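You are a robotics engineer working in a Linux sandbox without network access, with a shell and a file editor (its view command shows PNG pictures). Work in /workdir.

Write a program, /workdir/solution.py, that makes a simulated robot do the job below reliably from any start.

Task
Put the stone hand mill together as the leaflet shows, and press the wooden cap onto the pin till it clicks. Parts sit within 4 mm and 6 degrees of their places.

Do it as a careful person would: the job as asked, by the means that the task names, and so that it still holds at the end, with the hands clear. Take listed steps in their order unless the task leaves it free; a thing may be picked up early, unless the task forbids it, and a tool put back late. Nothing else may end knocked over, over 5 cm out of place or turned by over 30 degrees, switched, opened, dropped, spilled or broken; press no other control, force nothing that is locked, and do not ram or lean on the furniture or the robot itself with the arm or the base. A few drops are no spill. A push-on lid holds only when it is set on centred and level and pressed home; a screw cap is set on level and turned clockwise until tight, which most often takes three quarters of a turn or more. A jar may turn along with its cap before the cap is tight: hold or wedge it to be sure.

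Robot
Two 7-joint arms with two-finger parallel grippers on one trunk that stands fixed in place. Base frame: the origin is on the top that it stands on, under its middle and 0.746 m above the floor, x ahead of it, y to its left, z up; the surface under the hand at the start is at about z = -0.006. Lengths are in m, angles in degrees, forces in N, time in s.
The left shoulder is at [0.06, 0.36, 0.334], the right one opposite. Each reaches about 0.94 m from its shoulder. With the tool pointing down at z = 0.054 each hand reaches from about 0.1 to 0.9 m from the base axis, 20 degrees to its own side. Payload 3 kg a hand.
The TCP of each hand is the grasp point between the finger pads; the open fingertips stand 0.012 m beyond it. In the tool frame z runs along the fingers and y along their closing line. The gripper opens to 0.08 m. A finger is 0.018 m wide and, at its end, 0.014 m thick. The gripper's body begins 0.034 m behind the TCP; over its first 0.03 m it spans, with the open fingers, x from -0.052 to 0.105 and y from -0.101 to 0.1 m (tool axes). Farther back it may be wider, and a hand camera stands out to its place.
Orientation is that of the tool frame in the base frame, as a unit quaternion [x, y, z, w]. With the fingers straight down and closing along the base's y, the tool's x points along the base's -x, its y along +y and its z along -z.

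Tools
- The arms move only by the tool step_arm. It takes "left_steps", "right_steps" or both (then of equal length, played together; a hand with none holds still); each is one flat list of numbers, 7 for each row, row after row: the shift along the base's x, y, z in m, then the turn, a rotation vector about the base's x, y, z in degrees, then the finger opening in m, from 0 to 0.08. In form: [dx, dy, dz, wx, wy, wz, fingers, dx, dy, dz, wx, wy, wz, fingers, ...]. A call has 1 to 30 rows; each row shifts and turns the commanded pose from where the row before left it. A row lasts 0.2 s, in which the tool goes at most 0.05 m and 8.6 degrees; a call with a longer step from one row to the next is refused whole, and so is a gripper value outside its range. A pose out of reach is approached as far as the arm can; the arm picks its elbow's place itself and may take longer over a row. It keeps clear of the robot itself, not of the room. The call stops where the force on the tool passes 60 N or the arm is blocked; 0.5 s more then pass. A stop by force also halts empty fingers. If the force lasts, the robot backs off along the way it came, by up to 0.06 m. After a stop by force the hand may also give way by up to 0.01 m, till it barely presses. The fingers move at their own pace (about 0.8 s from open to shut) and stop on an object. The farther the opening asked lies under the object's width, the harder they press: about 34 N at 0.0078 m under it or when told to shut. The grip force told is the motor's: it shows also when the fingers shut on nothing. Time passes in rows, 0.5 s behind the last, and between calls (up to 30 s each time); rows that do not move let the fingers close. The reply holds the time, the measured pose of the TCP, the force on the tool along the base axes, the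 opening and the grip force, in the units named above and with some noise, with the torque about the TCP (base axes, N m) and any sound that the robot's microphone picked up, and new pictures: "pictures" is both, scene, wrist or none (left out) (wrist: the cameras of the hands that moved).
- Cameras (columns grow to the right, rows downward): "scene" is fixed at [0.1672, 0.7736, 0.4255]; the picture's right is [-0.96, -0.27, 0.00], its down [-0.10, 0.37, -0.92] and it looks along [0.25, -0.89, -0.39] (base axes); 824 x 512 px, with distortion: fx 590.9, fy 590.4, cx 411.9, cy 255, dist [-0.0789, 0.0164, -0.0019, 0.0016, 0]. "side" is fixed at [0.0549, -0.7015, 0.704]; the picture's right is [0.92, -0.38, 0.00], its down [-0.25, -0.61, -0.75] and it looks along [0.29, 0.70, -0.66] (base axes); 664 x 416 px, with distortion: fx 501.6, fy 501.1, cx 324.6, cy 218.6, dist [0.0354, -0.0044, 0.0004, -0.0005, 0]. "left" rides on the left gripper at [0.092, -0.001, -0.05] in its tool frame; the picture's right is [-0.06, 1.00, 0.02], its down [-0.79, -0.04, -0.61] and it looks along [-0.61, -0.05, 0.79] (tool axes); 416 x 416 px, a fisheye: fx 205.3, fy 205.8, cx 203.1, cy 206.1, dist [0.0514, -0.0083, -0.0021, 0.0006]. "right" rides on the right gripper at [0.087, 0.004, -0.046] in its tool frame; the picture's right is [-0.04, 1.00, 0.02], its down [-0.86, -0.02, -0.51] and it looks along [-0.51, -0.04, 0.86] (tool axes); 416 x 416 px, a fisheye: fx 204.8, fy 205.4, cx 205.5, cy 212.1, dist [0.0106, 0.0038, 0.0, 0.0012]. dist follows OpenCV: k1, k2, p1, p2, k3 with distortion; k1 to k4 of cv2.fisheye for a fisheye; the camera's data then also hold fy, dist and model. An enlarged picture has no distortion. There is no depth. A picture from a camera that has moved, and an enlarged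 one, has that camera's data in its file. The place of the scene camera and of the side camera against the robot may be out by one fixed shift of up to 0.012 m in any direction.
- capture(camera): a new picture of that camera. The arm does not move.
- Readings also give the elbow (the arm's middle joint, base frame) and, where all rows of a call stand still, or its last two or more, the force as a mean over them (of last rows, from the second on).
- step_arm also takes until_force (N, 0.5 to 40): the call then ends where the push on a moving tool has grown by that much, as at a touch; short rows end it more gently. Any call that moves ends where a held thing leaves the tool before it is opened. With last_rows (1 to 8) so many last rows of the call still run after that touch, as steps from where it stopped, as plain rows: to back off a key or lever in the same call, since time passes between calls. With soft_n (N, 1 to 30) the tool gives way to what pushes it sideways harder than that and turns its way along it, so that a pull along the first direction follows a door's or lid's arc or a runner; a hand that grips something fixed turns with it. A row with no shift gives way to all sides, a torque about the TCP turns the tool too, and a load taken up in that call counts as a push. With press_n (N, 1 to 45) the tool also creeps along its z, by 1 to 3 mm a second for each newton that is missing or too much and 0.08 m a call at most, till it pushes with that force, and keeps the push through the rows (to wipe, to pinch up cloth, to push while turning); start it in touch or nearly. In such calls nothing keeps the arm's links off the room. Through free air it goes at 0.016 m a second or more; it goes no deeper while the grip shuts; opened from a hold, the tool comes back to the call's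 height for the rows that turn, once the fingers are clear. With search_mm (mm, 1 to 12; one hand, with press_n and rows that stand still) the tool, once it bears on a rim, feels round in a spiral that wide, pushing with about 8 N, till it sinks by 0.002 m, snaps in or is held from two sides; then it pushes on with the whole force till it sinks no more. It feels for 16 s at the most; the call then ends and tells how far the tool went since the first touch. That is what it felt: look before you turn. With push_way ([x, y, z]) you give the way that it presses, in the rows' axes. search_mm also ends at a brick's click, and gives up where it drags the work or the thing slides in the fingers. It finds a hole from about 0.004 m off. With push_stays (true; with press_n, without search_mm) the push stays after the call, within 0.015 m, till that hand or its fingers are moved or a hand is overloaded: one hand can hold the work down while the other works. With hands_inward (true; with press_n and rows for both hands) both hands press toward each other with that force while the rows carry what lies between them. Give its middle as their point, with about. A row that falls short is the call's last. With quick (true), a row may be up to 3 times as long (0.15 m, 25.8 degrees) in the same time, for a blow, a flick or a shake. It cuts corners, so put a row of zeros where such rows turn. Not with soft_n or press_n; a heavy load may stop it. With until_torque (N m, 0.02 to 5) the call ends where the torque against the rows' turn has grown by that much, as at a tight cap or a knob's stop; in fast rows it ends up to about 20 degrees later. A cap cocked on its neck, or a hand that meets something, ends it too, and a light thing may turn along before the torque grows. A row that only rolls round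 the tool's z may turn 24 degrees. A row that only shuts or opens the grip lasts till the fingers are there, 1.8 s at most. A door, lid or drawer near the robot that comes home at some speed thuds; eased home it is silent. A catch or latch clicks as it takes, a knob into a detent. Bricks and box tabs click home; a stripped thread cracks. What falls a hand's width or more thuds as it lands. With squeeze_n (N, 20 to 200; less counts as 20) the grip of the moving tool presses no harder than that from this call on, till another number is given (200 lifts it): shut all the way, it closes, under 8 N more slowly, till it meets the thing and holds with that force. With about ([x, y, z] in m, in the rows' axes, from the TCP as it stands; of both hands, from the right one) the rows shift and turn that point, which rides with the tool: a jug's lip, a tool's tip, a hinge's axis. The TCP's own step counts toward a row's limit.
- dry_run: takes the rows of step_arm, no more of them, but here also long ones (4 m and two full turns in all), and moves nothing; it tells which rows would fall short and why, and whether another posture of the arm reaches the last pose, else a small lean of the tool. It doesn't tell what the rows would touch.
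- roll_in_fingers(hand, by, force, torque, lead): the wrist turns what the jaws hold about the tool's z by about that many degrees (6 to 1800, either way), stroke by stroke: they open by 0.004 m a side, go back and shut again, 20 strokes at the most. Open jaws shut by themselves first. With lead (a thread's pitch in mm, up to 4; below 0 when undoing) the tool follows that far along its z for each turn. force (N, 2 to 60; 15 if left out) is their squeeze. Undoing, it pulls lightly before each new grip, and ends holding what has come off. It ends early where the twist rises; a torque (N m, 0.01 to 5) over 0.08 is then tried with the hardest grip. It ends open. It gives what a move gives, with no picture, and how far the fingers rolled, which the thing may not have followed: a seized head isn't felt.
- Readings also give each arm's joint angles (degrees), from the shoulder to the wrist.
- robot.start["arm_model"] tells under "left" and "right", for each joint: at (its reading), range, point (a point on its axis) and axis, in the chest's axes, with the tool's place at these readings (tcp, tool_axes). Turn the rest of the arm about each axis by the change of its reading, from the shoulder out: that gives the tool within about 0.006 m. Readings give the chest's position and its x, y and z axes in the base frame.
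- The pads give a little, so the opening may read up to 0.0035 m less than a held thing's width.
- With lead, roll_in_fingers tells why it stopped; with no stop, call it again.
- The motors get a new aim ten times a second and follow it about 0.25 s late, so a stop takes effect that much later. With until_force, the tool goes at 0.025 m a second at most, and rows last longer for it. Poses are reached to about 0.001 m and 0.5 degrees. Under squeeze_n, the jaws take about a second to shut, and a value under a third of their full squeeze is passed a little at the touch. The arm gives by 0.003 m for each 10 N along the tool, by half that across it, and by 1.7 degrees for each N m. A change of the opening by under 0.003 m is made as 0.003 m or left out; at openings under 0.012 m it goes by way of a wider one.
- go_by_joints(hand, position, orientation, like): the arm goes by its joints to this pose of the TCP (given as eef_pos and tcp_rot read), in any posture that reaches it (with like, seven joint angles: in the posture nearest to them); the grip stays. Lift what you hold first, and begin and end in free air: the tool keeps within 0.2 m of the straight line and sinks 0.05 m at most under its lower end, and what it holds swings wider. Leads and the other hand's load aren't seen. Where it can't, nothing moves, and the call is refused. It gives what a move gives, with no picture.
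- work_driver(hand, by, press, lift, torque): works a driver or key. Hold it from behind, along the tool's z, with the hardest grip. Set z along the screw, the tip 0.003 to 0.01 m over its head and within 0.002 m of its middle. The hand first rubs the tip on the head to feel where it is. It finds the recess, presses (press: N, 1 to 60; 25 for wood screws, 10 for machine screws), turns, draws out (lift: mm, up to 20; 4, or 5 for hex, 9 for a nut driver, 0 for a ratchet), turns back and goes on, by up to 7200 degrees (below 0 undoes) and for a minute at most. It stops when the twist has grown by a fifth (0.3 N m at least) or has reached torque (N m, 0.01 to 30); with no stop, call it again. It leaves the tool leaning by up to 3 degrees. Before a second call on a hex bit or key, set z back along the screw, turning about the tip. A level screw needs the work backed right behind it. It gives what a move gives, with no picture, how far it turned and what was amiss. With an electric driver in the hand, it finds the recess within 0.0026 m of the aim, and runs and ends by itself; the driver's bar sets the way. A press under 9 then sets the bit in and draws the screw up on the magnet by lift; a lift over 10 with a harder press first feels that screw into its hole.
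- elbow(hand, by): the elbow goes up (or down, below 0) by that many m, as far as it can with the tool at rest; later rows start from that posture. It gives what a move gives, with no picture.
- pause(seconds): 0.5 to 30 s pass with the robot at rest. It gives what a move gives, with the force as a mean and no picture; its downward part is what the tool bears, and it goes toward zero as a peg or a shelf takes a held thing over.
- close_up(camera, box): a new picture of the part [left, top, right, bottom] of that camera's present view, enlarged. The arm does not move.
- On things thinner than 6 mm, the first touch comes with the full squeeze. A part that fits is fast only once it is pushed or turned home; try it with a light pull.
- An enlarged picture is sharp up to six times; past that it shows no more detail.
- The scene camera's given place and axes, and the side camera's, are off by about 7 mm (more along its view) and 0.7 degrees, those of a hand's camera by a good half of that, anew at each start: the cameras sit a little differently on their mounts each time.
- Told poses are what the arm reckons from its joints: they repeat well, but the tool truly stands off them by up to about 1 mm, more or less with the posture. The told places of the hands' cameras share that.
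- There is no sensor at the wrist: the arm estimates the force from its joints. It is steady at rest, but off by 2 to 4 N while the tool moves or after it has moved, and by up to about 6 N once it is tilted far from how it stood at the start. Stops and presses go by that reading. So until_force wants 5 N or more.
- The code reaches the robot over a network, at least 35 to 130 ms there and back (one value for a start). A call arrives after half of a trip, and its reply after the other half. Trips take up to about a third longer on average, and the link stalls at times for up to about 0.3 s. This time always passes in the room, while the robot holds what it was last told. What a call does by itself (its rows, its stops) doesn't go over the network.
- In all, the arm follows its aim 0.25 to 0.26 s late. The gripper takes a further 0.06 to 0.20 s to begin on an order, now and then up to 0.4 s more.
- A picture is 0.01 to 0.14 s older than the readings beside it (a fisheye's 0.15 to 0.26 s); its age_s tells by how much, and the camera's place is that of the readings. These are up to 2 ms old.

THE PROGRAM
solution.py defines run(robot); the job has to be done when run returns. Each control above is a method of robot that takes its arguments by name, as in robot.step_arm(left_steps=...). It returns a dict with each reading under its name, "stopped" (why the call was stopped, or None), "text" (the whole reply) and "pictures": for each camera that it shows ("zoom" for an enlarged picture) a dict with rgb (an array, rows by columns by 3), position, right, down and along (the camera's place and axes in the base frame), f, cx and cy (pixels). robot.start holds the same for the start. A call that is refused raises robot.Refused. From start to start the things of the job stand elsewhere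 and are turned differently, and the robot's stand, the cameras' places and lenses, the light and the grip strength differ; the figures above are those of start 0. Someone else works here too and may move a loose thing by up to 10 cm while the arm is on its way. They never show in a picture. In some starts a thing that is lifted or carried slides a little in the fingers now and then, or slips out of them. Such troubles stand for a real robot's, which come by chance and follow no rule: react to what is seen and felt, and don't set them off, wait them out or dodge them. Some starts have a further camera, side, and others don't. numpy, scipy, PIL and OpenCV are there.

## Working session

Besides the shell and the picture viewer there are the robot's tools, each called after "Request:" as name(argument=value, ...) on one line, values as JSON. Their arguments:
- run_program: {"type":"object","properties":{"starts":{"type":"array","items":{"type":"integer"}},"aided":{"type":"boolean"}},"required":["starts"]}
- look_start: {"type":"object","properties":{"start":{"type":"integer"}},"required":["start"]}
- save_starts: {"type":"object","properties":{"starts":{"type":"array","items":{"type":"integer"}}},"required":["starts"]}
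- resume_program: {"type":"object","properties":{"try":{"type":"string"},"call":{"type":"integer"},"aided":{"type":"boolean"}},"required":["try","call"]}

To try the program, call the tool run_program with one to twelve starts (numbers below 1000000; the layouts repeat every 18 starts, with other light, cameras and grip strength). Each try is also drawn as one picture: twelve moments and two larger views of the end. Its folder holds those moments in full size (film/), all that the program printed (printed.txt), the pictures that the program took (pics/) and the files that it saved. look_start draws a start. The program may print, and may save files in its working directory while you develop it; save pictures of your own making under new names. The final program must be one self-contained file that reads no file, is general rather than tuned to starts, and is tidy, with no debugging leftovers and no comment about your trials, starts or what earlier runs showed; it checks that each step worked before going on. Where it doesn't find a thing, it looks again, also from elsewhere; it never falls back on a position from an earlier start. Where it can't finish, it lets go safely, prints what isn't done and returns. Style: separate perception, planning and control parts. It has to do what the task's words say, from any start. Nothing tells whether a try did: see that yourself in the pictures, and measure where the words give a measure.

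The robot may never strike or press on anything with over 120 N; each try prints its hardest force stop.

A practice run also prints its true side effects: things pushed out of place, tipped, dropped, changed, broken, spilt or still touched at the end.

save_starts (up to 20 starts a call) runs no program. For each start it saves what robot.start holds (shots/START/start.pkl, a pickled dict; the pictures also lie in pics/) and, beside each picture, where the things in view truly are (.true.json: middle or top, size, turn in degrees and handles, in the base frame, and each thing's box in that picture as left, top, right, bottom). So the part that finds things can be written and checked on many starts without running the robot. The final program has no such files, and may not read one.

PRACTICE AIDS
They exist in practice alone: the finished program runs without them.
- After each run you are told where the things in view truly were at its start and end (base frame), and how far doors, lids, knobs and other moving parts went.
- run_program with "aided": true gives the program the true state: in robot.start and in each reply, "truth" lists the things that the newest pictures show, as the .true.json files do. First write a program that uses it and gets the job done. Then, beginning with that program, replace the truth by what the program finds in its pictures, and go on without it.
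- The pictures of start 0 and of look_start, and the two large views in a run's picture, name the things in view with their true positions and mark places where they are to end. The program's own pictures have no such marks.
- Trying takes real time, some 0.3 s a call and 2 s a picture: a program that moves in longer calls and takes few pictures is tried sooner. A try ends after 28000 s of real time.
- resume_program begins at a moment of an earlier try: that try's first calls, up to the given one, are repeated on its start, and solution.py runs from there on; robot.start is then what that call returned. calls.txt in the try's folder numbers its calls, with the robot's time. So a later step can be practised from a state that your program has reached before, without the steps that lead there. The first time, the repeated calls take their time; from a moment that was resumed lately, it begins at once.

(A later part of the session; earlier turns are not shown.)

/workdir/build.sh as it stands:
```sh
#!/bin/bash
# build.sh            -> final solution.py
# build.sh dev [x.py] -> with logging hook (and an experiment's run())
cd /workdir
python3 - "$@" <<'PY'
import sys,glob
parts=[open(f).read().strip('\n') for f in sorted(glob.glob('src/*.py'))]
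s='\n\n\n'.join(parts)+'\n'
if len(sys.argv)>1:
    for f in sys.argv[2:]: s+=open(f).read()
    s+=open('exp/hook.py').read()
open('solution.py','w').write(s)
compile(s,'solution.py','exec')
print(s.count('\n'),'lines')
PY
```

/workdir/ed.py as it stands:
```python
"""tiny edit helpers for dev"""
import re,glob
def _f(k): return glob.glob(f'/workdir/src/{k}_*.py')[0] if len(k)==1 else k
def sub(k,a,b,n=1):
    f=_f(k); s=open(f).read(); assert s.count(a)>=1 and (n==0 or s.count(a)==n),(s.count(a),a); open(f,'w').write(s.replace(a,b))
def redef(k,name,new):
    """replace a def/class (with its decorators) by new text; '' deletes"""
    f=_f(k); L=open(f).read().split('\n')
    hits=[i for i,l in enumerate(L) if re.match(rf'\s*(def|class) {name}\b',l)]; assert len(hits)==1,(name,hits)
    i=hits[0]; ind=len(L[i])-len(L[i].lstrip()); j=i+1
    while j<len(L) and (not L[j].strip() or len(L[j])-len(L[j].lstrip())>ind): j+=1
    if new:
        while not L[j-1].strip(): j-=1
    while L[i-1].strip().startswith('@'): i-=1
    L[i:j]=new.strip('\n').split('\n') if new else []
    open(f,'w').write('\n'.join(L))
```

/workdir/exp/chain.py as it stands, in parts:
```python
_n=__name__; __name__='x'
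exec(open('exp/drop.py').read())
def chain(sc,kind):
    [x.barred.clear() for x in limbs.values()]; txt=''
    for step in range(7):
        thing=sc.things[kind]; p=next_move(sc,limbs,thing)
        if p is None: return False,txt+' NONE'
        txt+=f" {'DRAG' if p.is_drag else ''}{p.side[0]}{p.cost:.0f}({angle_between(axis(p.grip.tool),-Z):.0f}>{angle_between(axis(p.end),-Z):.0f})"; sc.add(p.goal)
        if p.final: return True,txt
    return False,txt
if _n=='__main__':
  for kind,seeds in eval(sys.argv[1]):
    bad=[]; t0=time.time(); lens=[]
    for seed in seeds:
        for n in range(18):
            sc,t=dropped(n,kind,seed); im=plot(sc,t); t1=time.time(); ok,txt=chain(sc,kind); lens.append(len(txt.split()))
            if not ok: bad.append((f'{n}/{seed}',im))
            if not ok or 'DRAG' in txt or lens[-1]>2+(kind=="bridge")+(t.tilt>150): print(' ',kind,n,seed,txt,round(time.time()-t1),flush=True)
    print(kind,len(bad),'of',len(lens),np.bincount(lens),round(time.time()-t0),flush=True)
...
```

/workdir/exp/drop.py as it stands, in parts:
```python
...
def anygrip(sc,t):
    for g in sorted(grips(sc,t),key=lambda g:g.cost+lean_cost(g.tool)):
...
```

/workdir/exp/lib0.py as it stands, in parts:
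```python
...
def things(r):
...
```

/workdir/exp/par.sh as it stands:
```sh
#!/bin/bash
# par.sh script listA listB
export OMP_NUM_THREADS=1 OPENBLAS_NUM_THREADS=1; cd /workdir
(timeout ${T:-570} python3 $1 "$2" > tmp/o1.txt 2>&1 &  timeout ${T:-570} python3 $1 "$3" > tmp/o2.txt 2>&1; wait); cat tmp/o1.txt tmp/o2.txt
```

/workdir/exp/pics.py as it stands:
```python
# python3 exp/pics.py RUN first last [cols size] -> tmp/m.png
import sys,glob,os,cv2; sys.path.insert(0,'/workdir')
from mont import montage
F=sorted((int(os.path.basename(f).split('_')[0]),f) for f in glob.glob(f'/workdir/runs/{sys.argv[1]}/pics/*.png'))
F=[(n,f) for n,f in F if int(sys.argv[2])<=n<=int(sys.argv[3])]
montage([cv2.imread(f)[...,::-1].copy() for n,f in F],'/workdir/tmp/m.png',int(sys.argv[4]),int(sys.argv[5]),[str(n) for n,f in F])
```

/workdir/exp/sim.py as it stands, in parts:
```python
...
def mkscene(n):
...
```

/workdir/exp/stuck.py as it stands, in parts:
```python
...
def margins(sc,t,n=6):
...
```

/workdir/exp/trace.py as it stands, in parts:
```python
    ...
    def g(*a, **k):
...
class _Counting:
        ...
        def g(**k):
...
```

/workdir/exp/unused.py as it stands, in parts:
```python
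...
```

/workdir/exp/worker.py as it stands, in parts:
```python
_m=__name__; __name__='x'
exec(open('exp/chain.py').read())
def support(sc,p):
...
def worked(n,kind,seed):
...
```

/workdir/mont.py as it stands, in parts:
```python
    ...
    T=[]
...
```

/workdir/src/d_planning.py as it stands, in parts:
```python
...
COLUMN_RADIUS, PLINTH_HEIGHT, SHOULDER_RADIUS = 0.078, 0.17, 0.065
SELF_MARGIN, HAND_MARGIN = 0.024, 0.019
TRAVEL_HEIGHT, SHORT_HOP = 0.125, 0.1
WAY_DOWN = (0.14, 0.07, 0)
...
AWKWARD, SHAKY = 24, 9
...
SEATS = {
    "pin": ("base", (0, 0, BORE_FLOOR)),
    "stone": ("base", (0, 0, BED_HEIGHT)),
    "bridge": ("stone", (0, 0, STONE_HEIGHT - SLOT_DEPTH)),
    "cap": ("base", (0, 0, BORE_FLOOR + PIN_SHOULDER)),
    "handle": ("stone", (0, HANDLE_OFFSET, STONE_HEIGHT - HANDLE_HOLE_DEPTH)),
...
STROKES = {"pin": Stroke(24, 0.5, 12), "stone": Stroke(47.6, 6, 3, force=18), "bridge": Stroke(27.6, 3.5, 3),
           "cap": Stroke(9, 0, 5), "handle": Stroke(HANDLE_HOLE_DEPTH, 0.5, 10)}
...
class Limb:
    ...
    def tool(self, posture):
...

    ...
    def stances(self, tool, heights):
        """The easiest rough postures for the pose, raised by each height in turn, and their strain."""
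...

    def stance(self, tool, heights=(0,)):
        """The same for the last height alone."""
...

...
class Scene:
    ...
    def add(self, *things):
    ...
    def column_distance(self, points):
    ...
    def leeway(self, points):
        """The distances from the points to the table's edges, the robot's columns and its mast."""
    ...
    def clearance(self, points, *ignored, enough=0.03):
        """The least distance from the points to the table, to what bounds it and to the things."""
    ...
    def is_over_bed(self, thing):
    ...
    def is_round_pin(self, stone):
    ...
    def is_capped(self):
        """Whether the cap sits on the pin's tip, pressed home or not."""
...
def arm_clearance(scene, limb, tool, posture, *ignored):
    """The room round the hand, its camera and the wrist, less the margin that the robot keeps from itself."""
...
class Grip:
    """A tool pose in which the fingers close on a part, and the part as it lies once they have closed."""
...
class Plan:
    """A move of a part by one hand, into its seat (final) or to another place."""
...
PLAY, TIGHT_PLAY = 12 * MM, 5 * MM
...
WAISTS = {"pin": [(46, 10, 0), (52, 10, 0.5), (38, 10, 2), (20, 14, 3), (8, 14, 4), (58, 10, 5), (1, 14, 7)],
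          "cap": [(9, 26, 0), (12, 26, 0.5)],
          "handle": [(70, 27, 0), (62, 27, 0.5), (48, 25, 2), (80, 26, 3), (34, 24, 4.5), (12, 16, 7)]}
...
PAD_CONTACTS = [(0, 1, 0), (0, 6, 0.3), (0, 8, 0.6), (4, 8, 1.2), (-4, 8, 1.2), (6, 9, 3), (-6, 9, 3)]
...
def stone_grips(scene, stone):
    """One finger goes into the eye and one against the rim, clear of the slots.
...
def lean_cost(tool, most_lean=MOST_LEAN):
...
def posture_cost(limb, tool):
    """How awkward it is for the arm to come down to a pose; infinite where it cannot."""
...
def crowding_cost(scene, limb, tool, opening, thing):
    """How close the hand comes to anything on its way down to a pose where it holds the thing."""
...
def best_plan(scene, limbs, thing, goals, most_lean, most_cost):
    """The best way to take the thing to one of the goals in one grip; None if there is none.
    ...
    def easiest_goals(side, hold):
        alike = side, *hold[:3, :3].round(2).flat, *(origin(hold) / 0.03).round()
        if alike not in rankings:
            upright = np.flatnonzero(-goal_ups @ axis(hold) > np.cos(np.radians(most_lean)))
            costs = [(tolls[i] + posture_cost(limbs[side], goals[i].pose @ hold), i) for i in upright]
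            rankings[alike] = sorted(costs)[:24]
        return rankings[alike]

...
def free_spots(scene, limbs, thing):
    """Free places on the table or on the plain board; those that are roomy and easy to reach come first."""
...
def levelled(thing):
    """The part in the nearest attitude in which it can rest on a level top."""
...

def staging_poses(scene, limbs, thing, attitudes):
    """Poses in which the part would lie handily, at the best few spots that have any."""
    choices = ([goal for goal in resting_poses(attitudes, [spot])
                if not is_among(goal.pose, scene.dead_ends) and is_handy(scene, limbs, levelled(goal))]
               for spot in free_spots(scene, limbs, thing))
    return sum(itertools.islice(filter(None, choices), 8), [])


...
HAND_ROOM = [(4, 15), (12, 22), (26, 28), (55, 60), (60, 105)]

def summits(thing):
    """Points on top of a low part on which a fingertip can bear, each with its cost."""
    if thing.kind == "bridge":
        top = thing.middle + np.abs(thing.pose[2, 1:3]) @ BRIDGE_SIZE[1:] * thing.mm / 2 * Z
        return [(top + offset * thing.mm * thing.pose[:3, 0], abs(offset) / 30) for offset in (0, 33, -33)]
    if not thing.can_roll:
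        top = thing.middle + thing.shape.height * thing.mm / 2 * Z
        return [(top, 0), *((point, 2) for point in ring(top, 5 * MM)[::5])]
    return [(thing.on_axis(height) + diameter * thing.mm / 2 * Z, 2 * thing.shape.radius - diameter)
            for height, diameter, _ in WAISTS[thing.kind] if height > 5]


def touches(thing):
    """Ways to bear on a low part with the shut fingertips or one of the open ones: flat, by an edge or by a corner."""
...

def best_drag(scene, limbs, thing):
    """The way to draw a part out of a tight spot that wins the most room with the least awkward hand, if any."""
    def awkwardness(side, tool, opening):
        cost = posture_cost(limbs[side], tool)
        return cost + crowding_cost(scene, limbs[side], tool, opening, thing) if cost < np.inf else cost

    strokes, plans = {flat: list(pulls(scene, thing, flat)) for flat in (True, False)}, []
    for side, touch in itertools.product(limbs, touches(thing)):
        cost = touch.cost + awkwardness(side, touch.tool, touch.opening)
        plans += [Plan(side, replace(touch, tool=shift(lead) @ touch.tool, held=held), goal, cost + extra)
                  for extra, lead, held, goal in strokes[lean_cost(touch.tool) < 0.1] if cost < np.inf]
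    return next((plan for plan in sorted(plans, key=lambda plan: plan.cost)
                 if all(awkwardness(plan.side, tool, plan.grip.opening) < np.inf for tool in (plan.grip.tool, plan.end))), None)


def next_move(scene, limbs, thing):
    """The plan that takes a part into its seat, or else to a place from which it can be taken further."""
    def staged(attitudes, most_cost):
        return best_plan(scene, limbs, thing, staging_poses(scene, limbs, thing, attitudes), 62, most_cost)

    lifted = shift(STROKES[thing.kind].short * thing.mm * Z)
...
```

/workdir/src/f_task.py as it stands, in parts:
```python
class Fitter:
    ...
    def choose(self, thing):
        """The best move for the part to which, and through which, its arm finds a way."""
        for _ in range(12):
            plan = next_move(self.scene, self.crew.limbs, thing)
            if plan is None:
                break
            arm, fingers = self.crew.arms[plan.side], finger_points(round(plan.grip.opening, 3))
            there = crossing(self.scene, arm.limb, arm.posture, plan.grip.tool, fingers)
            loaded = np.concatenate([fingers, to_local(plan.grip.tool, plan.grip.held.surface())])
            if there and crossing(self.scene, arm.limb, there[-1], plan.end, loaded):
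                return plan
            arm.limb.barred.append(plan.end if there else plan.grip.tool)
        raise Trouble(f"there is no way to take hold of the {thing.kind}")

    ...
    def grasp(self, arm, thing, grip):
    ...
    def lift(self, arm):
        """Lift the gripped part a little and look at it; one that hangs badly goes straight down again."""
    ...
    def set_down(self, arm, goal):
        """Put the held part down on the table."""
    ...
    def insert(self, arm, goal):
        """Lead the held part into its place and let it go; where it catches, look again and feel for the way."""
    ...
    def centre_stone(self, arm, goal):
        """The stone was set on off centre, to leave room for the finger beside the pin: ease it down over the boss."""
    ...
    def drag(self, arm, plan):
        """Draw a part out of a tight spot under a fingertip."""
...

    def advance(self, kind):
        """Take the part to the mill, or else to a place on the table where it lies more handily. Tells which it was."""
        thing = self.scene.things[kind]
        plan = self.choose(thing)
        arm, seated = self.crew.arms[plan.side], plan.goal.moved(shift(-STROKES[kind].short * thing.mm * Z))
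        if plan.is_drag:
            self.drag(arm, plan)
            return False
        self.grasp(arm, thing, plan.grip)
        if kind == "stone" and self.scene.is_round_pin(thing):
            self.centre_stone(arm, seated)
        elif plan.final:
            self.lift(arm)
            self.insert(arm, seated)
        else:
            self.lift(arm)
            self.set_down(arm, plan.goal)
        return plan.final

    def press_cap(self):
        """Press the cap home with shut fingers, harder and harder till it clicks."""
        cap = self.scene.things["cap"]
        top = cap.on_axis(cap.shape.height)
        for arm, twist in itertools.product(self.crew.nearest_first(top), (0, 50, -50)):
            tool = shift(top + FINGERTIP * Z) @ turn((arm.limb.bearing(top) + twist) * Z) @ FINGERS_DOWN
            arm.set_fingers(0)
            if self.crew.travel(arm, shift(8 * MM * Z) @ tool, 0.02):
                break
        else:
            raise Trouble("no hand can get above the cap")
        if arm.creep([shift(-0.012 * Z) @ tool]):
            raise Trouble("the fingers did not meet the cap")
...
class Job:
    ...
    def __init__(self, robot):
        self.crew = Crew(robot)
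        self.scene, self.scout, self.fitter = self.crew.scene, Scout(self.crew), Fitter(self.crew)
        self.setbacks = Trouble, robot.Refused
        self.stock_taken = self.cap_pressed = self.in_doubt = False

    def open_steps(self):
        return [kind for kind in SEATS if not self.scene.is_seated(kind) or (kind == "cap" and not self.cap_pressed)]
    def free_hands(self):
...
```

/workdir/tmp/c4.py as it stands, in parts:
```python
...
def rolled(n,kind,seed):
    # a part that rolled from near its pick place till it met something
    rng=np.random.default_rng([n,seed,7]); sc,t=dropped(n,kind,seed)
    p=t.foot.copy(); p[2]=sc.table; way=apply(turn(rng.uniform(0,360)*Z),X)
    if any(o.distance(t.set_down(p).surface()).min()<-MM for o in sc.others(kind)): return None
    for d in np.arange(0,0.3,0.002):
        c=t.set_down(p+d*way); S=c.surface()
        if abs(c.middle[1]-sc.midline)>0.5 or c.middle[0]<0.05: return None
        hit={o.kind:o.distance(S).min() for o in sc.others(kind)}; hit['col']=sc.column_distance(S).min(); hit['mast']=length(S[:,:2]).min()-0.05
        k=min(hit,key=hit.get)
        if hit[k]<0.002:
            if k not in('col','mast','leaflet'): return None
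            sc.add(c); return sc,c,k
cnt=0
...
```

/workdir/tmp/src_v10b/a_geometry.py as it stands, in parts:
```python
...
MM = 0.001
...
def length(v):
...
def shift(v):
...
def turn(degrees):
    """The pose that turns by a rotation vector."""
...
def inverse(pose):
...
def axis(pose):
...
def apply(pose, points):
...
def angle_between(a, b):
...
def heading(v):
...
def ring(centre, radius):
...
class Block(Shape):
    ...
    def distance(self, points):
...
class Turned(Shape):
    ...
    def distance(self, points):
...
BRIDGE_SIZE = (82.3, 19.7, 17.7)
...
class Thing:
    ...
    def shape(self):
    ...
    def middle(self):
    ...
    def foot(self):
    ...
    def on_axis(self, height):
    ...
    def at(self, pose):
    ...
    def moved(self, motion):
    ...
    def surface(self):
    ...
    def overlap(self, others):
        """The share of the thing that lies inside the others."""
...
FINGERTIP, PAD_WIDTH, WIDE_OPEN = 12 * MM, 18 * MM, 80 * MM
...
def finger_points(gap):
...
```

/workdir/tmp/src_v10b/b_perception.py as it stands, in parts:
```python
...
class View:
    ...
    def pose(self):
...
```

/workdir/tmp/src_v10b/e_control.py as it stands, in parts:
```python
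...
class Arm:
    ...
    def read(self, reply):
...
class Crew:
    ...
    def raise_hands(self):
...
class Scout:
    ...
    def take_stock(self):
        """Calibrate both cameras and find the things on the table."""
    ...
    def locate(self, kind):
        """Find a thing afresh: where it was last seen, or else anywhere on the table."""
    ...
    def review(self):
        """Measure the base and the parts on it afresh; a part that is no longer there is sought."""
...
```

```bash
cd /workdir && cat > tmp/ed11.py <<'EOF'
exec(open('ed.py').read())
redef('d','grips','''
def shoving(pinch, obstacles):
    """The pinch made off centre, with the fingers wide open: one pad shoves the part along till it meets the other."""
    for sign in (1, -1):
        motion = shift(sign * (WIDE_OPEN - pinch.opening) / 2 * pinch.tool[:3, 1])
        if pinch.held.moved(motion).overlap(obstacles) < pinch.held.overlap(obstacles) + 0.002:
            yield Grip(motion @ pinch.tool, pinch.held.moved(motion), pinch.width, WIDE_OPEN, pinch.cost + 1)


def grips(scene, thing):
    if thing.kind == "stone":
        return list(stone_grips(scene, thing))
    obstacles = scene.others(thing.kind)
    pinches = list((bar_pinches if thing.kind == "bridge" else round_pinches)(thing, obstacles))
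    tight = [replace(pinch, opening=pinch.opening - PLAY + TIGHT_PLAY, cost=pinch.cost + 4) for pinch in pinches]
    if thing.kind == "cap":
        tight += [shoved for pinch in tight for shoved in shoving(pinch, obstacles)]
    return [replace(pinch, tool=pinch.tool @ turn(pitch * Y) @ shift(-np.array([x, 0, z]) * MM), cost=pinch.cost + cost)
            for pinch in pinches + tight if pinch.opening <= WIDE_OPEN for pitch in range(-55, 56, 11)
            for x, z, cost in PAD_CONTACTS if x == 0 or abs(pitch) > 20]
''')
redef('d','summits','''
def summits(thing):
    """Points on top of a low part on which a fingertip can bear, each with its cost."""
    if thing.kind == "bridge":
        top = thing.middle + np.abs(thing.pose[2, 1:3]) @ BRIDGE_SIZE[1:] * thing.mm / 2 * Z
        return [(top + offset * thing.mm * thing.pose[:3, 0], abs(offset) / 30) for offset in (0, 33, -33)]
    if not thing.can_roll:
        return [(thing.middle + thing.shape.height * thing.mm / 2 * Z, 0)]
    return [(thing.on_axis(height) + diameter * thing.mm / 2 * Z, 2 * thing.shape.radius - diameter)
            for height, diameter, _ in WAISTS[thing.kind] if height > 5]
''')
redef('d','pulls','''
def pulls(scene, thing):
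    """Strokes of a fingertip that win room round a part, at some angle to its length.

    Gives that angle, the cost, the finger's offset at the start, the part set back by its lag, and its goal.
    A part that rolls goes only half as far as the finger, which has to stop before it runs off."""
    def hindrance(offset):
        distances = [scene.leeway(room + offset), *(other.distance(room + offset) for other in others)]
        return np.mean(np.min(distances, 0) < 0)

    others, outline = scene.others(thing.kind), thing.surface()[::7] * (X + Y) + thing.foot[2] * Z
    room = np.concatenate([outline + point * MM for height, radius in HAND_ROOM for point in ring(height * Z, radius)])
    ahead, before = heading(axis(thing.pose) if thing.can_roll else thing.pose[:3, 0]), hindrance(0 * Z)
    across = thing.can_roll * apply(turn(ahead * Z), Y)
    for angle, lead in itertools.product(range(0, 360, 30), (0, -6 * MM, 6 * MM)):
        way = apply(turn((ahead + angle) * Z), X)
        lag = (way @ across) * across / 2
        stroke = min(0.04, (PAD_WIDTH / 2 + MM - lead) / max(length(lag), 0.01))
        goal, after = thing.moved(shift(stroke * (way - lag))), hindrance(stroke * (way - lag))
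        if after < 0.95 * before and goal.overlap(others) < thing.overlap(others) + 0.002:
            yield angle, 20 * after / before, lead * way, thing.moved(shift(-stroke * lag)), goal
''')
redef('d','best_drag','''
def best_drag(scene, limbs, thing):
    """The way to draw a part out of a tight spot that wins the most room with the least awkward hand, if any.

    Under a fingertip that does not lie flat a part would tip over, unless it is drawn lengthwise."""
    def awkwardness(side, opening, *tools):
        cost = sum(posture_cost(limbs[side], tool) for tool in tools)
        return cost + sum(crowding_cost(scene, limbs[side], tool, opening, thing) for tool in tools if cost < np.inf)

    strokes, plans = list(pulls(scene, thing)), []
    for side, touch in itertools.product(limbs, touches(thing)):
        cost, flat = touch.cost + awkwardness(side, touch.opening, touch.tool), lean_cost(touch.tool) < 0.1
        plans += [Plan(side, replace(touch, tool=shift(lead) @ touch.tool, held=held), goal, cost + extra)
                  for angle, extra, lead, held, goal in strokes
                  if cost < np.inf and (flat or (angle % 180 == 0 and thing.kind != "cap"))]
    plans.sort(key=lambda plan: plan.cost)
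    return next((plan for plan in plans
                 if awkwardness(plan.side, plan.grip.opening, plan.grip.tool, plan.end) < np.inf), None)
''')
EOF
python3 tmp/ed11.py; cat > tmp/w1.py <<'EOF'
__name__='y'
exec(open('exp/worker.py').read())
for n,seed in eval(sys.argv[1]):
    sc,t=worked(n,'cap',seed); t0=time.time()
    print(n,seed,round(length(t.middle[:2]-sc.columns[0])*1e3),chain(sc,'cap'),round(time.time()-t0),flush=True)
EOF
exp/par.sh tmp/w1.py "[(8,0),(11,0),(1,1),(1,2),(1,3)]" "[(6,3),(8,3),(8,4),(11,4),(8,5)]"
```

```text
8 0 114 (True, ' r27(55>55) r1(0>0)') 50
11 0 116 (False, ' NONE') 66
1 1 109 (False, ' NONE') 62
1 2 163 (False, ' NONE') 74
1 3 117 (False, ' NONE') 62
6 3 123 (False, ' NONE') 62
8 3 105 (False, ' NONE') 56
8 4 163 (False, ' NONE') 86
11 4 143 (True, ' l14(22>22)') 16
8 5 119 (False, ' NONE') 62
```

```bash
cd /workdir && cat > tmp/c5.py <<'EOF'
exec(open('tmp/c4.py').read().split('cnt=0')[0].replace("sc.add(c); return sc,c,k","c=t.set_down(p+(d-rng.uniform(0,0.03))*way); sc.add(c); return sc,c,k"))
ALL=touches
def only(f):
    global touches
    touches=lambda t:(g for g in ALL(t) if f(round(angle_between(axis(g.tool),-Z)),g.opening))
V=[('flat',lambda l,o:l==0 and o==0),('lean',lambda l,o:0<l<35 and o==0),('open',lambda l,o:l<35 and o>0),('diag',lambda l,o:l>35)]
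for seed in eval(sys.argv[1]):
  for n in range(18):
    for kind in ('pin','cap','handle','bridge'):
        r=rolled(n,kind,seed)
        if not r: continue
        sc,t,k=r
        if anygrip(sc,t): print(k,kind,'grip'); continue
        for name,f in V:
            only(f)
            if best_drag(sc,limbs,t): break
        else: name='none'
        print(k,kind,name,flush=True)
EOF
T=560 exp/par.sh tmp/c5.py "range(0,20,2)" "range(1,20,2)" | sort | uniq -c
```

```text
      1 col bridge diag
      9 col bridge grip
      5 col bridge none
      1 col bridge open
      2 col cap grip
     12 col cap none
      7 col handle grip
      8 col handle none
      1 col handle open
      2 col pin grip
      4 col pin none
      2 leaflet bridge flat
     21 leaflet bridge grip
     21 leaflet cap grip
      3 leaflet cap none
      5 leaflet handle flat
     21 leaflet handle grip
      1 leaflet handle none
      3 leaflet pin flat
     15 leaflet pin grip
      3 mast bridge grip
      1 mast bridge none
      1 mast bridge open
      1 mast cap grip
      8 mast cap none
      1 mast handle grip
      1 mast pin grip
```

```bash
cd /workdir && cat > tmp/w2.py <<'EOF'
__name__='y'
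exec(open('exp/worker.py').read())
exec("def margins"+open('exp/stuck.py').read().split("def margins")[1].split("if __name__")[0])
for n,seed in eval(sys.argv[1]):
    sc,t=worked(n,'cap',seed); print(n,seed,round(length(t.middle[:2]-sc.columns[0])*1e3),round(sc.scale,2)); margins(sc,t,4)
EOF
exp/par.sh tmp/w2.py "[(6,3),(11,0)]" "[(8,5),(1,2)]"
```

```text
6 3 123 0.93
5406 2
    [0.8, 2.7, 5.8, 8.5, 22.0, 2.1, 'left', 80.0]
    [0.3, 2.6, 5.3, 6.7, 22.0, 2.0, 'left', 80.0]
    [-0.1, 2.7, 4.9, 8.5, 22.0, 1.7, 'left', 80.0]
    [-0.8, 2.7, 4.2, 8.5, 22.0, 2.1, 'left', 80.0]
  cheap [0.3, 2.6, 5.3, 6.7, 22.0, 2.0, 'left', 80.0]
  cheap [0.8, 2.7, 5.8, 8.5, 22.0, 2.1, 'left', 80.0]
11 0 116 1.03
4305 3
    [1.5, 6.0, 6.5, 8.5, 55.0, 2.7, 'right', 80.0]
    [1.5, 6.0, 6.5, 8.5, 55.0, 2.0, 'right', 80.0]
    [0.4, 6.0, 5.4, 8.5, 55.0, 2.3, 'right', 80.0]
    [-0.7, 6.0, 4.3, 6.7, 55.0, 2.3, 'right', 80.0]
  cheap [1.5, 6.0, 6.5, 8.5, 55.0, 2.0, 'right', 80.0]
  cheap [0.4, 6.0, 5.4, 8.5, 55.0, 2.3, 'right', 80.0]
  cheap [1.5, 6.0, 6.5, 8.5, 55.0, 2.7, 'right', 80.0]
8 5 119 1.07
4499 0
    [-2.2, 6.0, 2.8, 6.7, 55.0, 1.6, 'right', 80.0]
    [-2.5, 6.0, 2.5, 8.5, 55.0, 1.7, 'right', 80.0]
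    [-2.5, 5.5, 2.5, 8.0, 55.0, 1.7, 'right', 80.0]
    [-3.4, 3.3, 1.6, 6.2, 55.0, 1.6, 'right', 80.0]
1 2 163 1.0
5083 4
    [3.3, 5.0, 8.3, 5.6, 0.0, 1.1, 'left', 80.0]
    [3.3, 5.9, 8.3, 5.8, 0.0, 1.1, 'left', 80.0]
    [3.3, 6.0, 8.3, 6.1, 0.0, 1.1, 'left', 80.0]
    [2.0, 3.0, 8.4, 5.3, 0.0, 1.1, 'left', 80.0]
  cheap [2.0, 3.0, 8.4, 5.3, 0.0, 1.1, 'left', 80.0]
  cheap [3.3, 5.0, 8.3, 5.6, 0.0, 1.1, 'left', 80.0]
  cheap [3.3, 5.9, 8.3, 5.8, 0.0, 1.1, 'left', 80.0]
```

```bash
cd /workdir && cat > tmp/w3.py <<'EOF'
__name__='y'
exec(open('exp/worker.py').read())
def parts(scene,limb,tool,posture,k):
    body = apply(tool, limb.body(posture)); o = limb.shoulder * [1, -1, 1] + np.outer([-1, 0, 1], SHOULDER_RADIUS * Y)
    return [round(x*1e3) for x in (scene.clearance(body,k), scene.column_distance(apply(tool, limb.hand)).min() - HAND_MARGIN, scene.column_distance(body[body[:, 2] < PLINTH_HEIGHT]).min(initial=.1) - SELF_MARGIN / 2, length(body[:, None] - o).min() - SHOULDER_RADIUS - SELF_MARGIN / 2)]
for n,seed in eval(sys.argv[1]):
    sc,t=worked(n,'cap',seed); print(n,seed); cnt=0
    for g in grips(sc,t):
        if lean_cost(g.tool)==np.inf or sc.column_distance(apply(g.tool,limbs['left'].hand)).min()<0.024: continue
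        if sc.clearance(apply(g.tool,finger_points(round(g.opening,3))),t.kind,enough=6*MM)<MM: continue
        for sd,l in limbs.items():
            q,s=l.stance(g.tool,WAY_DOWN)
            if s==np.inf or arm_clearance(sc,l,g.tool,q,t.kind)<5*MM: continue
            H=0, 0.015, 0.04, 0.07, TRAVEL_HEIGHT; cnt+=1
            if cnt<4: print('  ',sd,round(angle_between(axis(g.tool),-Z)),crowding_cost(sc,l,g.tool,g.opening,t),[parts(sc,l,shift(h*Z)@g.tool,q,'cap') for h,q in zip(H,l.stances(g.tool,H)[0])])
EOF
exp/par.sh tmp/w3.py "[(6,3),(11,0)]" "[(8,4),(1,2)]"
```

```text
6 3
   left 22 inf [[6, 5, 12, 10], [11, 5, 12, 0], [11, 5, 12, -13], [11, 5, 12, -22], [11, 5, 42, -14]]
   left 22 inf [[6, 7, 14, 11], [13, 7, 14, 2], [13, 7, 14, -11], [13, 7, 14, -21], [13, 7, 44, -12]]
11 0
   right 55 1.1460749175666238 [[7, 18, 13, 312], [22, 18, 13, 307], [25, 18, 17, 302], [25, 18, 25, 297], [25, 18, 36, 295]]
   right 55 1.1460749175666238 [[7, 31, 7, 281], [19, 31, 7, 284], [19, 31, 11, 284], [19, 31, 26, 279], [19, 31, 49, 275]]
   right 55 1.4763799732270733 [[7, 25, 5, 263], [17, 25, 5, 255], [17, 25, 10, 242], [17, 25, 24, 229], [17, 25, 43, 211]]
8 4
   left 11 inf [[7, 8, 15, 12], [10, 8, 15, 6], [14, 8, 15, -12], [14, 8, 24, -25], [13, 8, 33, -27]]
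   left 11 inf [[7, 9, 16, 11], [10, 9, 16, 4], [14, 9, 16, -13], [14, 9, 25, -25], [14, 9, 43, -26]]
   left 11 inf [[7, 20, 27, 13], [9, 20, 27, 7], [8, 20, 27, -10], [14, 20, 27, -23], [17, 20, 54, -26]]
1 2
   left 0 inf [[8, 14, 21, 12], [8, 14, 21, 4], [8, 14, 21, -12], [8, 14, 21, -26], [8, 14, 88, -40]]
   left 0 inf [[8, 14, 21, 11], [8, 14, 21, 2], [8, 14, 21, -13], [8, 14, 21, -28], [8, 14, 88, -40]]
   left 0 inf [[8, 14, 21, 10], [8, 14, 21, 2], [8, 14, 21, -14], [8, 14, 21, -28], [8, 14, 88, -40]]
```

```bash
cd /workdir && cat > tmp/w4.py <<'EOF'
__name__='y'
exec(open('exp/worker.py').read())
if sys.argv[1]=='a':
    sc,t=worked(8,'cap',0); t=t.set_down(np.array([0.176,-0.295,sc.table])); sc.add(t); print(sc.scale,anygrip(sc,t),chain(sc,'cap'),flush=True)
    sc.add(t); sc.things.pop('handle');print(anygrip(sc,t),chain(sc,'cap'))
else:
    sc,t=worked(11,'cap',0); p=best_plan(sc,limbs,t,staging_poses(sc,limbs,t,[levelled(t)]),62,48); print(p and p.cost)
    G=staging_poses(sc,limbs,t,[levelled(t)]); l=limbs['right']
    for g in grips(sc,t):
        if g.opening==0.08 and abs(angle_between(axis(g.tool),-Z)-55)<1 and posture_cost(l,g.tool)<np.inf and crowding_cost(sc,l,g.tool,g.opening,t)<np.inf:
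            hold=inverse(g.held.pose)@g.tool
            print(g.cost,posture_cost(l,g.tool),sorted((round(posture_cost(l,x.pose@hold),1),round(float(crowding_cost(sc,l,x.pose@hold,g.opening,x)),1)) for x in G)[:4],sc.clearance(apply(G[0].pose@hold,l.hand),'cap'),G[0].distance(apply(G[0].pose@hold,l.hand)).min(),t.foot,sc.table)
EOF
exp/par.sh tmp/w4.py a b
```

```text
1.0714285714285714 None (False, ' NONE')
10.82645581145713 (True, ' l18(44>44)')
None
8.5 8.966073699987822 [(np.float64(6.3), inf), (np.float64(6.3), inf), (np.float64(6.3), inf), (np.float64(6.3), inf)] -0.019219914623829607 0.03000066623385794 [ 0.1075 -0.2542 -0.006 ] -0.006
8.5 8.29191666050124 [(np.float64(6.3), inf), (np.float64(6.3), inf), (np.float64(6.3), inf), (np.float64(6.3), inf)] -0.014334306902706588 0.03000066623385798 [ 0.1075 -0.2542 -0.006 ] -0.006
8.5 8.577812659704596 [(np.float64(6.3), inf), (np.float64(6.3), inf), (np.float64(6.3), inf), (np.float64(6.3), inf)] -0.02342783687140353 0.030000666233858008 [ 0.1075 -0.2542 -0.006 ] -0.006
```

```bash
cd /workdir && cat > tmp/ed12.py <<'EOF'
exec(open('ed.py').read())
sub('d','''            rankings[alike] = sorted(costs)[:24]
''','''            rankings[alike] = sorted(costs)[:24] + sorted(costs)[24::5]
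''')
s=open(_f('d')).read().rstrip('\n')+'''


def clearing_move(scene, limbs, thing):
    """The plan that takes another loose part out of the way of a hand that is to get at this one, if any."""
    def distance(other):
        return length((other.middle - thing.middle)[:2])

    loose = [other for other in scene.others(thing.kind) if other.kind in SEATS and not scene.is_over_bed(other)]
    for other in sorted(loose, key=lambda other: (not other.is_tall, distance(other))):
        if distance(other) < (ELBOW_ROOM if other.is_tall else ELBOW_ROOM / 2):
            spots = [spot for spot in free_spots(scene, limbs, other) if length(spot - thing.foot) > 1.2 * ELBOW_ROOM]
            plan = best_plan(scene, limbs, other, staging_poses(scene, limbs, [levelled(other)], spots), 62, AWKWARD)
            if plan:
                return plan
    return None
'''
open(_f('d'),'w').write(s)
sub('d','TRAVEL_HEIGHT, SHORT_HOP = 0.125, 0.1','TRAVEL_HEIGHT, SHORT_HOP, ELBOW_ROOM = 0.125, 0.1, 0.22')
sub('d','def staging_poses(scene, limbs, thing, attitudes):','def staging_poses(scene, limbs, attitudes, spots):')
sub('d','''at the best few spots that have any."""''','''at the first few spots that have any."""''')
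sub('d','''               for spot in free_spots(scene, limbs, thing))
    return sum''','''               for spot in spots)
    return sum''')
sub('d','''        return best_plan(scene, limbs, thing, staging_poses(scene, limbs, thing, attitudes), 62, most_cost)
''','''        goals = staging_poses(scene, limbs, attitudes, free_spots(scene, limbs, thing))
        return best_plan(scene, limbs, thing, goals, 62, most_cost)
''')
sub('f','''            plan = next_move(self.scene, self.crew.limbs, thing)
''','''            plan = next_move(self.scene, self.crew.limbs, thing) or clearing_move(self.scene, self.crew.limbs, thing)
''')
redef('f','advance','''
    def carry_out(self, plan):
        """Take a part to the mill, or else to a place on the table where it lies more handily."""
        arm, thing = self.crew.arms[plan.side], self.scene.things[plan.goal.kind]
        seated = plan.goal.moved(shift(-STROKES[thing.kind].short * thing.mm * Z))
        if plan.is_drag:
            self.drag(arm, plan)
            return
        self.grasp(arm, thing, plan.grip)
        if thing.kind == "stone" and self.scene.is_round_pin(thing):
            self.centre_stone(arm, seated)
        elif plan.final:
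            self.lift(arm)
            self.insert(arm, seated)
        else:
            self.lift(arm)
            self.set_down(arm, plan.goal)
''')
redef('f','do_step','''
    def advance(self, kind):
        """Make the next move for a part and look at what has come of it."""
        plan = self.fitter.choose(self.scene.things[kind])
        self.handled = plan.goal.kind
        self.fitter.carry_out(plan)
        if plan.final:
            self.scout.review()
        else:
            self.scout.locate(self.handled)

    def do_step(self, kind):
        if not self.stock_taken:
            self.crew.raise_hands()
            self.scout.take_stock()
            self.stock_taken, self.in_doubt = True, False
        if self.in_doubt or kind not in self.scene.things:
            self.free_hands()
            self.crew.raise_hands()
            for part in self.open_steps():
                if part in (kind, self.handled):
                    self.scout.locate(part)
            self.scout.review()
            self.in_doubt = False
        elif kind == "cap" and self.scene.is_capped():
            self.fitter.press_cap()
            self.cap_pressed = True
            self.scout.review()
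        else:
            self.advance(kind)
''')
sub('f','''        self.stock_taken = self.cap_pressed = self.in_doubt = False
''','''        self.stock_taken = self.cap_pressed = self.in_doubt = False
        self.handled = None
''')
sub('exp/chain.py','p=next_move(sc,limbs,thing)','p=next_move(sc,limbs,thing) or clearing_move(sc,limbs,thing)')
sub('exp/chain.py',"""f" {'DRAG' if""","""f" {'' if p.goal.kind==kind else p.goal.kind.upper()}{'DRAG' if""")
EOF
python3 tmp/ed12.py; T=1500 exp/par.sh tmp/w1.py "[(11,0),(1,2),(1,3)]" "[(6,3),(8,4),(8,5)]"
```

```text
11 0 116 (True, ' r32(55>55) l1(0>0)') 72
1 2 163 (True, ' HANDLEl0(0>0) l9(33>33)') 86
1 3 117 (True, ' HANDLEl1(0>0) r25(55>55) r2(11>11)') 135
6 3 123 (False, ' NONE') 69
8 4 163 (True, ' HANDLEl0(0>0) l8(22>22)') 98
8 5 119 (True, ' HANDLEl0(0>0) r25(55>55) r1(0>0)') 135
```

```bash
cd /workdir && python3 exp/pics.py 050_start136 600 620 5 300; cat > tmp/w5.py <<'EOF'
__name__='y'
exec(open('exp/worker.py').read())
for yaw in eval(sys.argv[1]):
    sc=mkscene(10); t=sc.things['pin'].at(turn(yaw*Z)@turn(90*Y)).set_down(np.array([0.572,-0.33,sc.table])); sc.add(t)
    gap=sc.things['leaflet'].distance(t.surface()).min(); t0=time.time()
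    print(yaw,round(gap*1e3),chain(sc,'pin'),round(time.time()-t0),flush=True)
EOF
exp/par.sh tmp/w5.py "[-60,-75,-45]" "[120,105,135]"
```

```text
-60 -8 (True, ' DRAGr17(18>18) DRAGr17(0>0) DRAGr12(0>0) r6(0>0) r22(22>68)') 100
-75 -11 (True, ' DRAGr15(18>18) r22(44>46)') 32
-45 -3 (True, ' DRAGr21(30>30) DRAGr21(0>0) DRAGr17(0>0) r10(11>11) r18(22>68)') 114
120 -6 (True, ' DRAGr13(18>18) DRAGr13(0>0) DRAGr12(0>0) r3(0>0) r14(44>46)') 78
105 -9 (True, ' DRAGr11(18>18) r10(0>0) r18(22>68)') 43
135 0 (True, ' DRAGr16(30>30) DRAGr18(0>0) DRAGr16(0>0) r11(11>11) r2(0>0) r22(22>68)') 114
```

View /workdir/tmp/m.png

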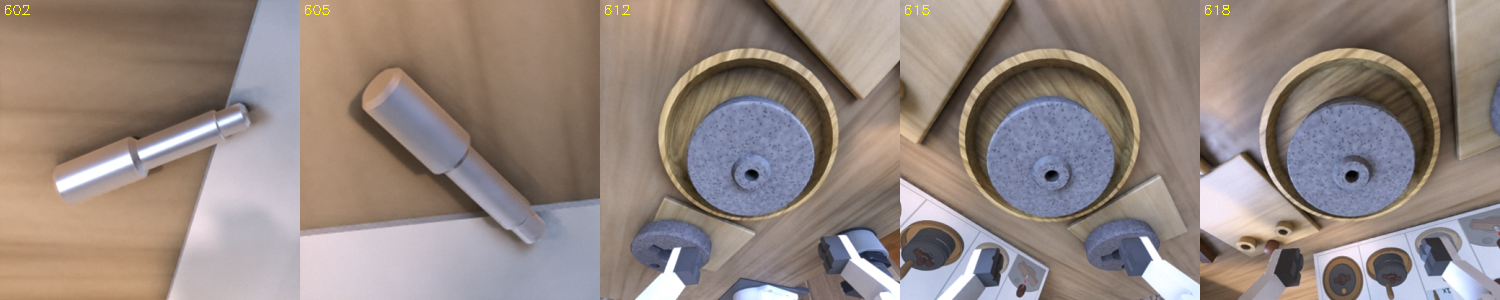

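```bash
cd /workdir && awk 'length>120{print FILENAME":"FNR}' src/*.py; python3 exp/unused.py; exp/par.sh exp/mock.py "range(9)" "[*range(9,18),24]" | sed 's/([0-9:.,]*)//g'; tail -5 runs/050_start136/calls.txt | cut -c1-150; ./build.sh dev exp/trace.py
```

```text
unused _re 2248
unused __getattr__ 2300
unused local run others
0 pL sR sR bR cR hL | The mill is assembled. | [] 107p 296c 11s
1 pL sR sR bR cL hL | The mill is assembled. | [] 107p 295c 19s
2 pL sR sR bL cL hL | The mill is assembled. | ['r edge@raise_hands', 'r edge@find_base/park'] 107p 301c 11s
3 pL sR sR bL bL cR hR | The mill is assembled. | [] 114p 333c 19s
4 pR sR sR bR cL hL | The mill is assembled. | [] 107p 296c 18s
5 pL sR sR bR bL bL bR cL hR | The mill is assembled. | ['r edge@raise_hands', 'r edge@find_base'] 128p 402c 37s
6 pL sR sR bR bR cL hR | The mill is assembled. | [] 114p 326c 25s
7 pL sR sR bL bR bL cL hL | The mill is assembled. | ['r edge@raise_hands', 'r edge@find_base/park'] 121p 366c 52s
8 pR sR sR bR cL hL | The mill is assembled. | [] 107p 294c 23s
9 pL sR sR bL bL cR hR | The mill is assembled. | [] 114p 329c 17s
10 pR sL sL bR cR hL hL | The mill is assembled. | [] 114p 331c 25s
11 pR sR sR bR cL hR | The mill is assembled. | [] 107p 294c 24s
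12 pR sR sR bR cR hR | The mill is assembled. | [] 107p 290c 9s
13 pL sR sR bL cL hL | The mill is assembled. | [] 107p 298c 17s
14 pL sR sR bL cL hR | The mill is assembled. | [] 107p 302c 11s
15 pL sR sR bL cL hL | The mill is assembled. | [] 107p 297c 12s
16 pR sR sR bL cR hL | The mill is assembled. | [] 107p 295c 11s
17 pR sL sL bR bL cR hL | The mill is assembled. | [] 114p 347c 22s
568 1139.8 s go_by_joints
569 1140.9 s pause
570 1140.9 s close_up
571 1166.9 s go_by_joints
572 1168.5 s go_by_joints
2381 lines
```

Request:
resume_program(try="050_start136", call=572)

```text
start 136: the program ran to its end; ended at 2955 s after 934 calls; force stops 0; side effects: none; picture: runs/053_start136/film.png
truly, at the start (base frame, m): stone mill base middle [0.312, -0.088, 0.026], turned -93.0 degrees; steel pivot pin middle [0.363, -0.265, 0.04], turned 126.0 degrees; upper millstone middle [0.358, 0.152, 0.021], turned -26.0 degrees; wooden bridge middle [0.316, -0.463, 0.006], turned -32.0 degrees; wooden mill handle middle [0.176, -0.26, 0.009], turned 78.0 degrees; wooden pin cap middle [0.387, -0.323, 0.018], turned -103.0 degrees; hand mill leaflet middle [0.603, -0.1, 0.129], turned -100.0 degrees; beech socket board middle [0.313, -0.307, 0.009], turned -95.0 degrees; square beech board middle [0.322, 0.14, 0.001], turned -96.0 degrees
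truly, at the end (base frame, m): stone mill base middle [0.313, -0.088, 0.026], turned -93.0 degrees; steel pivot pin middle [0.313, -0.088, 0.065], turned -116.0 degrees; upper millstone middle [0.312, -0.088, 0.065], turned -59.0 degrees; wooden bridge middle [0.312, -0.088, 0.08], turned 121.0 degrees; wooden mill handle middle [0.093, -0.25, 0.009], turned 77.0 degrees; wooden pin cap middle [0.313, -0.088, 0.102], turned -50.0 degrees
Trouble: the handle slipped out of the fingers.
Trouble: the handle slipped out of the fingers.
Trouble: the left arm was stopped on its way.
Trouble: there is no way to take hold of the handle.
Trouble: there is no way to take hold of the handle.
Trouble: there is no way to take hold of the handle.
Trouble: there is no way to take hold of the handle.
Trouble: there is no way to take hold of the handle.
Trouble: there is no way to take hold of the handle.
Trouble: there is no way to take hold of the handle.
Trouble: there is no way to take hold of the handle.
Trouble: there is no way to take hold of the handle.
Trouble: there is no way to take hold of the handle.
Trouble: there is no way to take hold of the handle.
Trouble: there is no way to take hold of the handle.
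Trouble: there is no way to take hold of the handle.
Not done: the handle is not home.
pictures 259 cpu 852 MB 387 of which log 126
```

Request:
run_program(starts=[134])

```text
start 134: the program ran to its end; ended at 732 s after 457 calls; force stops 0; side effects: none; picture: runs/054_start134/film.png
truly, at the start (base frame, m): stone mill base middle [0.355, -0.033, 0.023], turned -94.0 degrees; steel pivot pin middle [0.404, -0.229, 0.038], turned 27.0 degrees; upper millstone middle [0.3, 0.205, 0.018], turned 104.0 degrees; wooden bridge middle [0.326, -0.417, 0.001], turned 170.0 degrees; wooden mill handle middle [0.278, -0.252, 0.052], turned 58.0 degrees; wooden pin cap middle [0.235, -0.361, 0.004], turned 167.0 degrees; hand mill leaflet middle [0.616, 0.004, 0.124], turned -84.0 degrees; beech socket board middle [0.362, -0.283, 0.005], turned -83.0 degrees; square beech board middle [0.275, 0.187, -0.003], turned -86.0 degrees
truly, at the end (base frame, m): stone mill base middle [0.355, -0.033, 0.023], turned -94.0 degrees; steel pivot pin middle [0.355, -0.034, 0.063], turned 32.0 degrees; upper millstone middle [0.355, -0.033, 0.064], turned 42.0 degrees; wooden bridge middle [0.355, -0.034, 0.079], turned -138.0 degrees; wooden mill handle middle [0.319, 0.006, 0.106], turned 73.0 degrees; wooden pin cap middle [0.355, -0.034, 0.102], turned 89.0 degrees
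The mill is assembled.
pictures 111 cpu 137 MB 382 of which log 54
```

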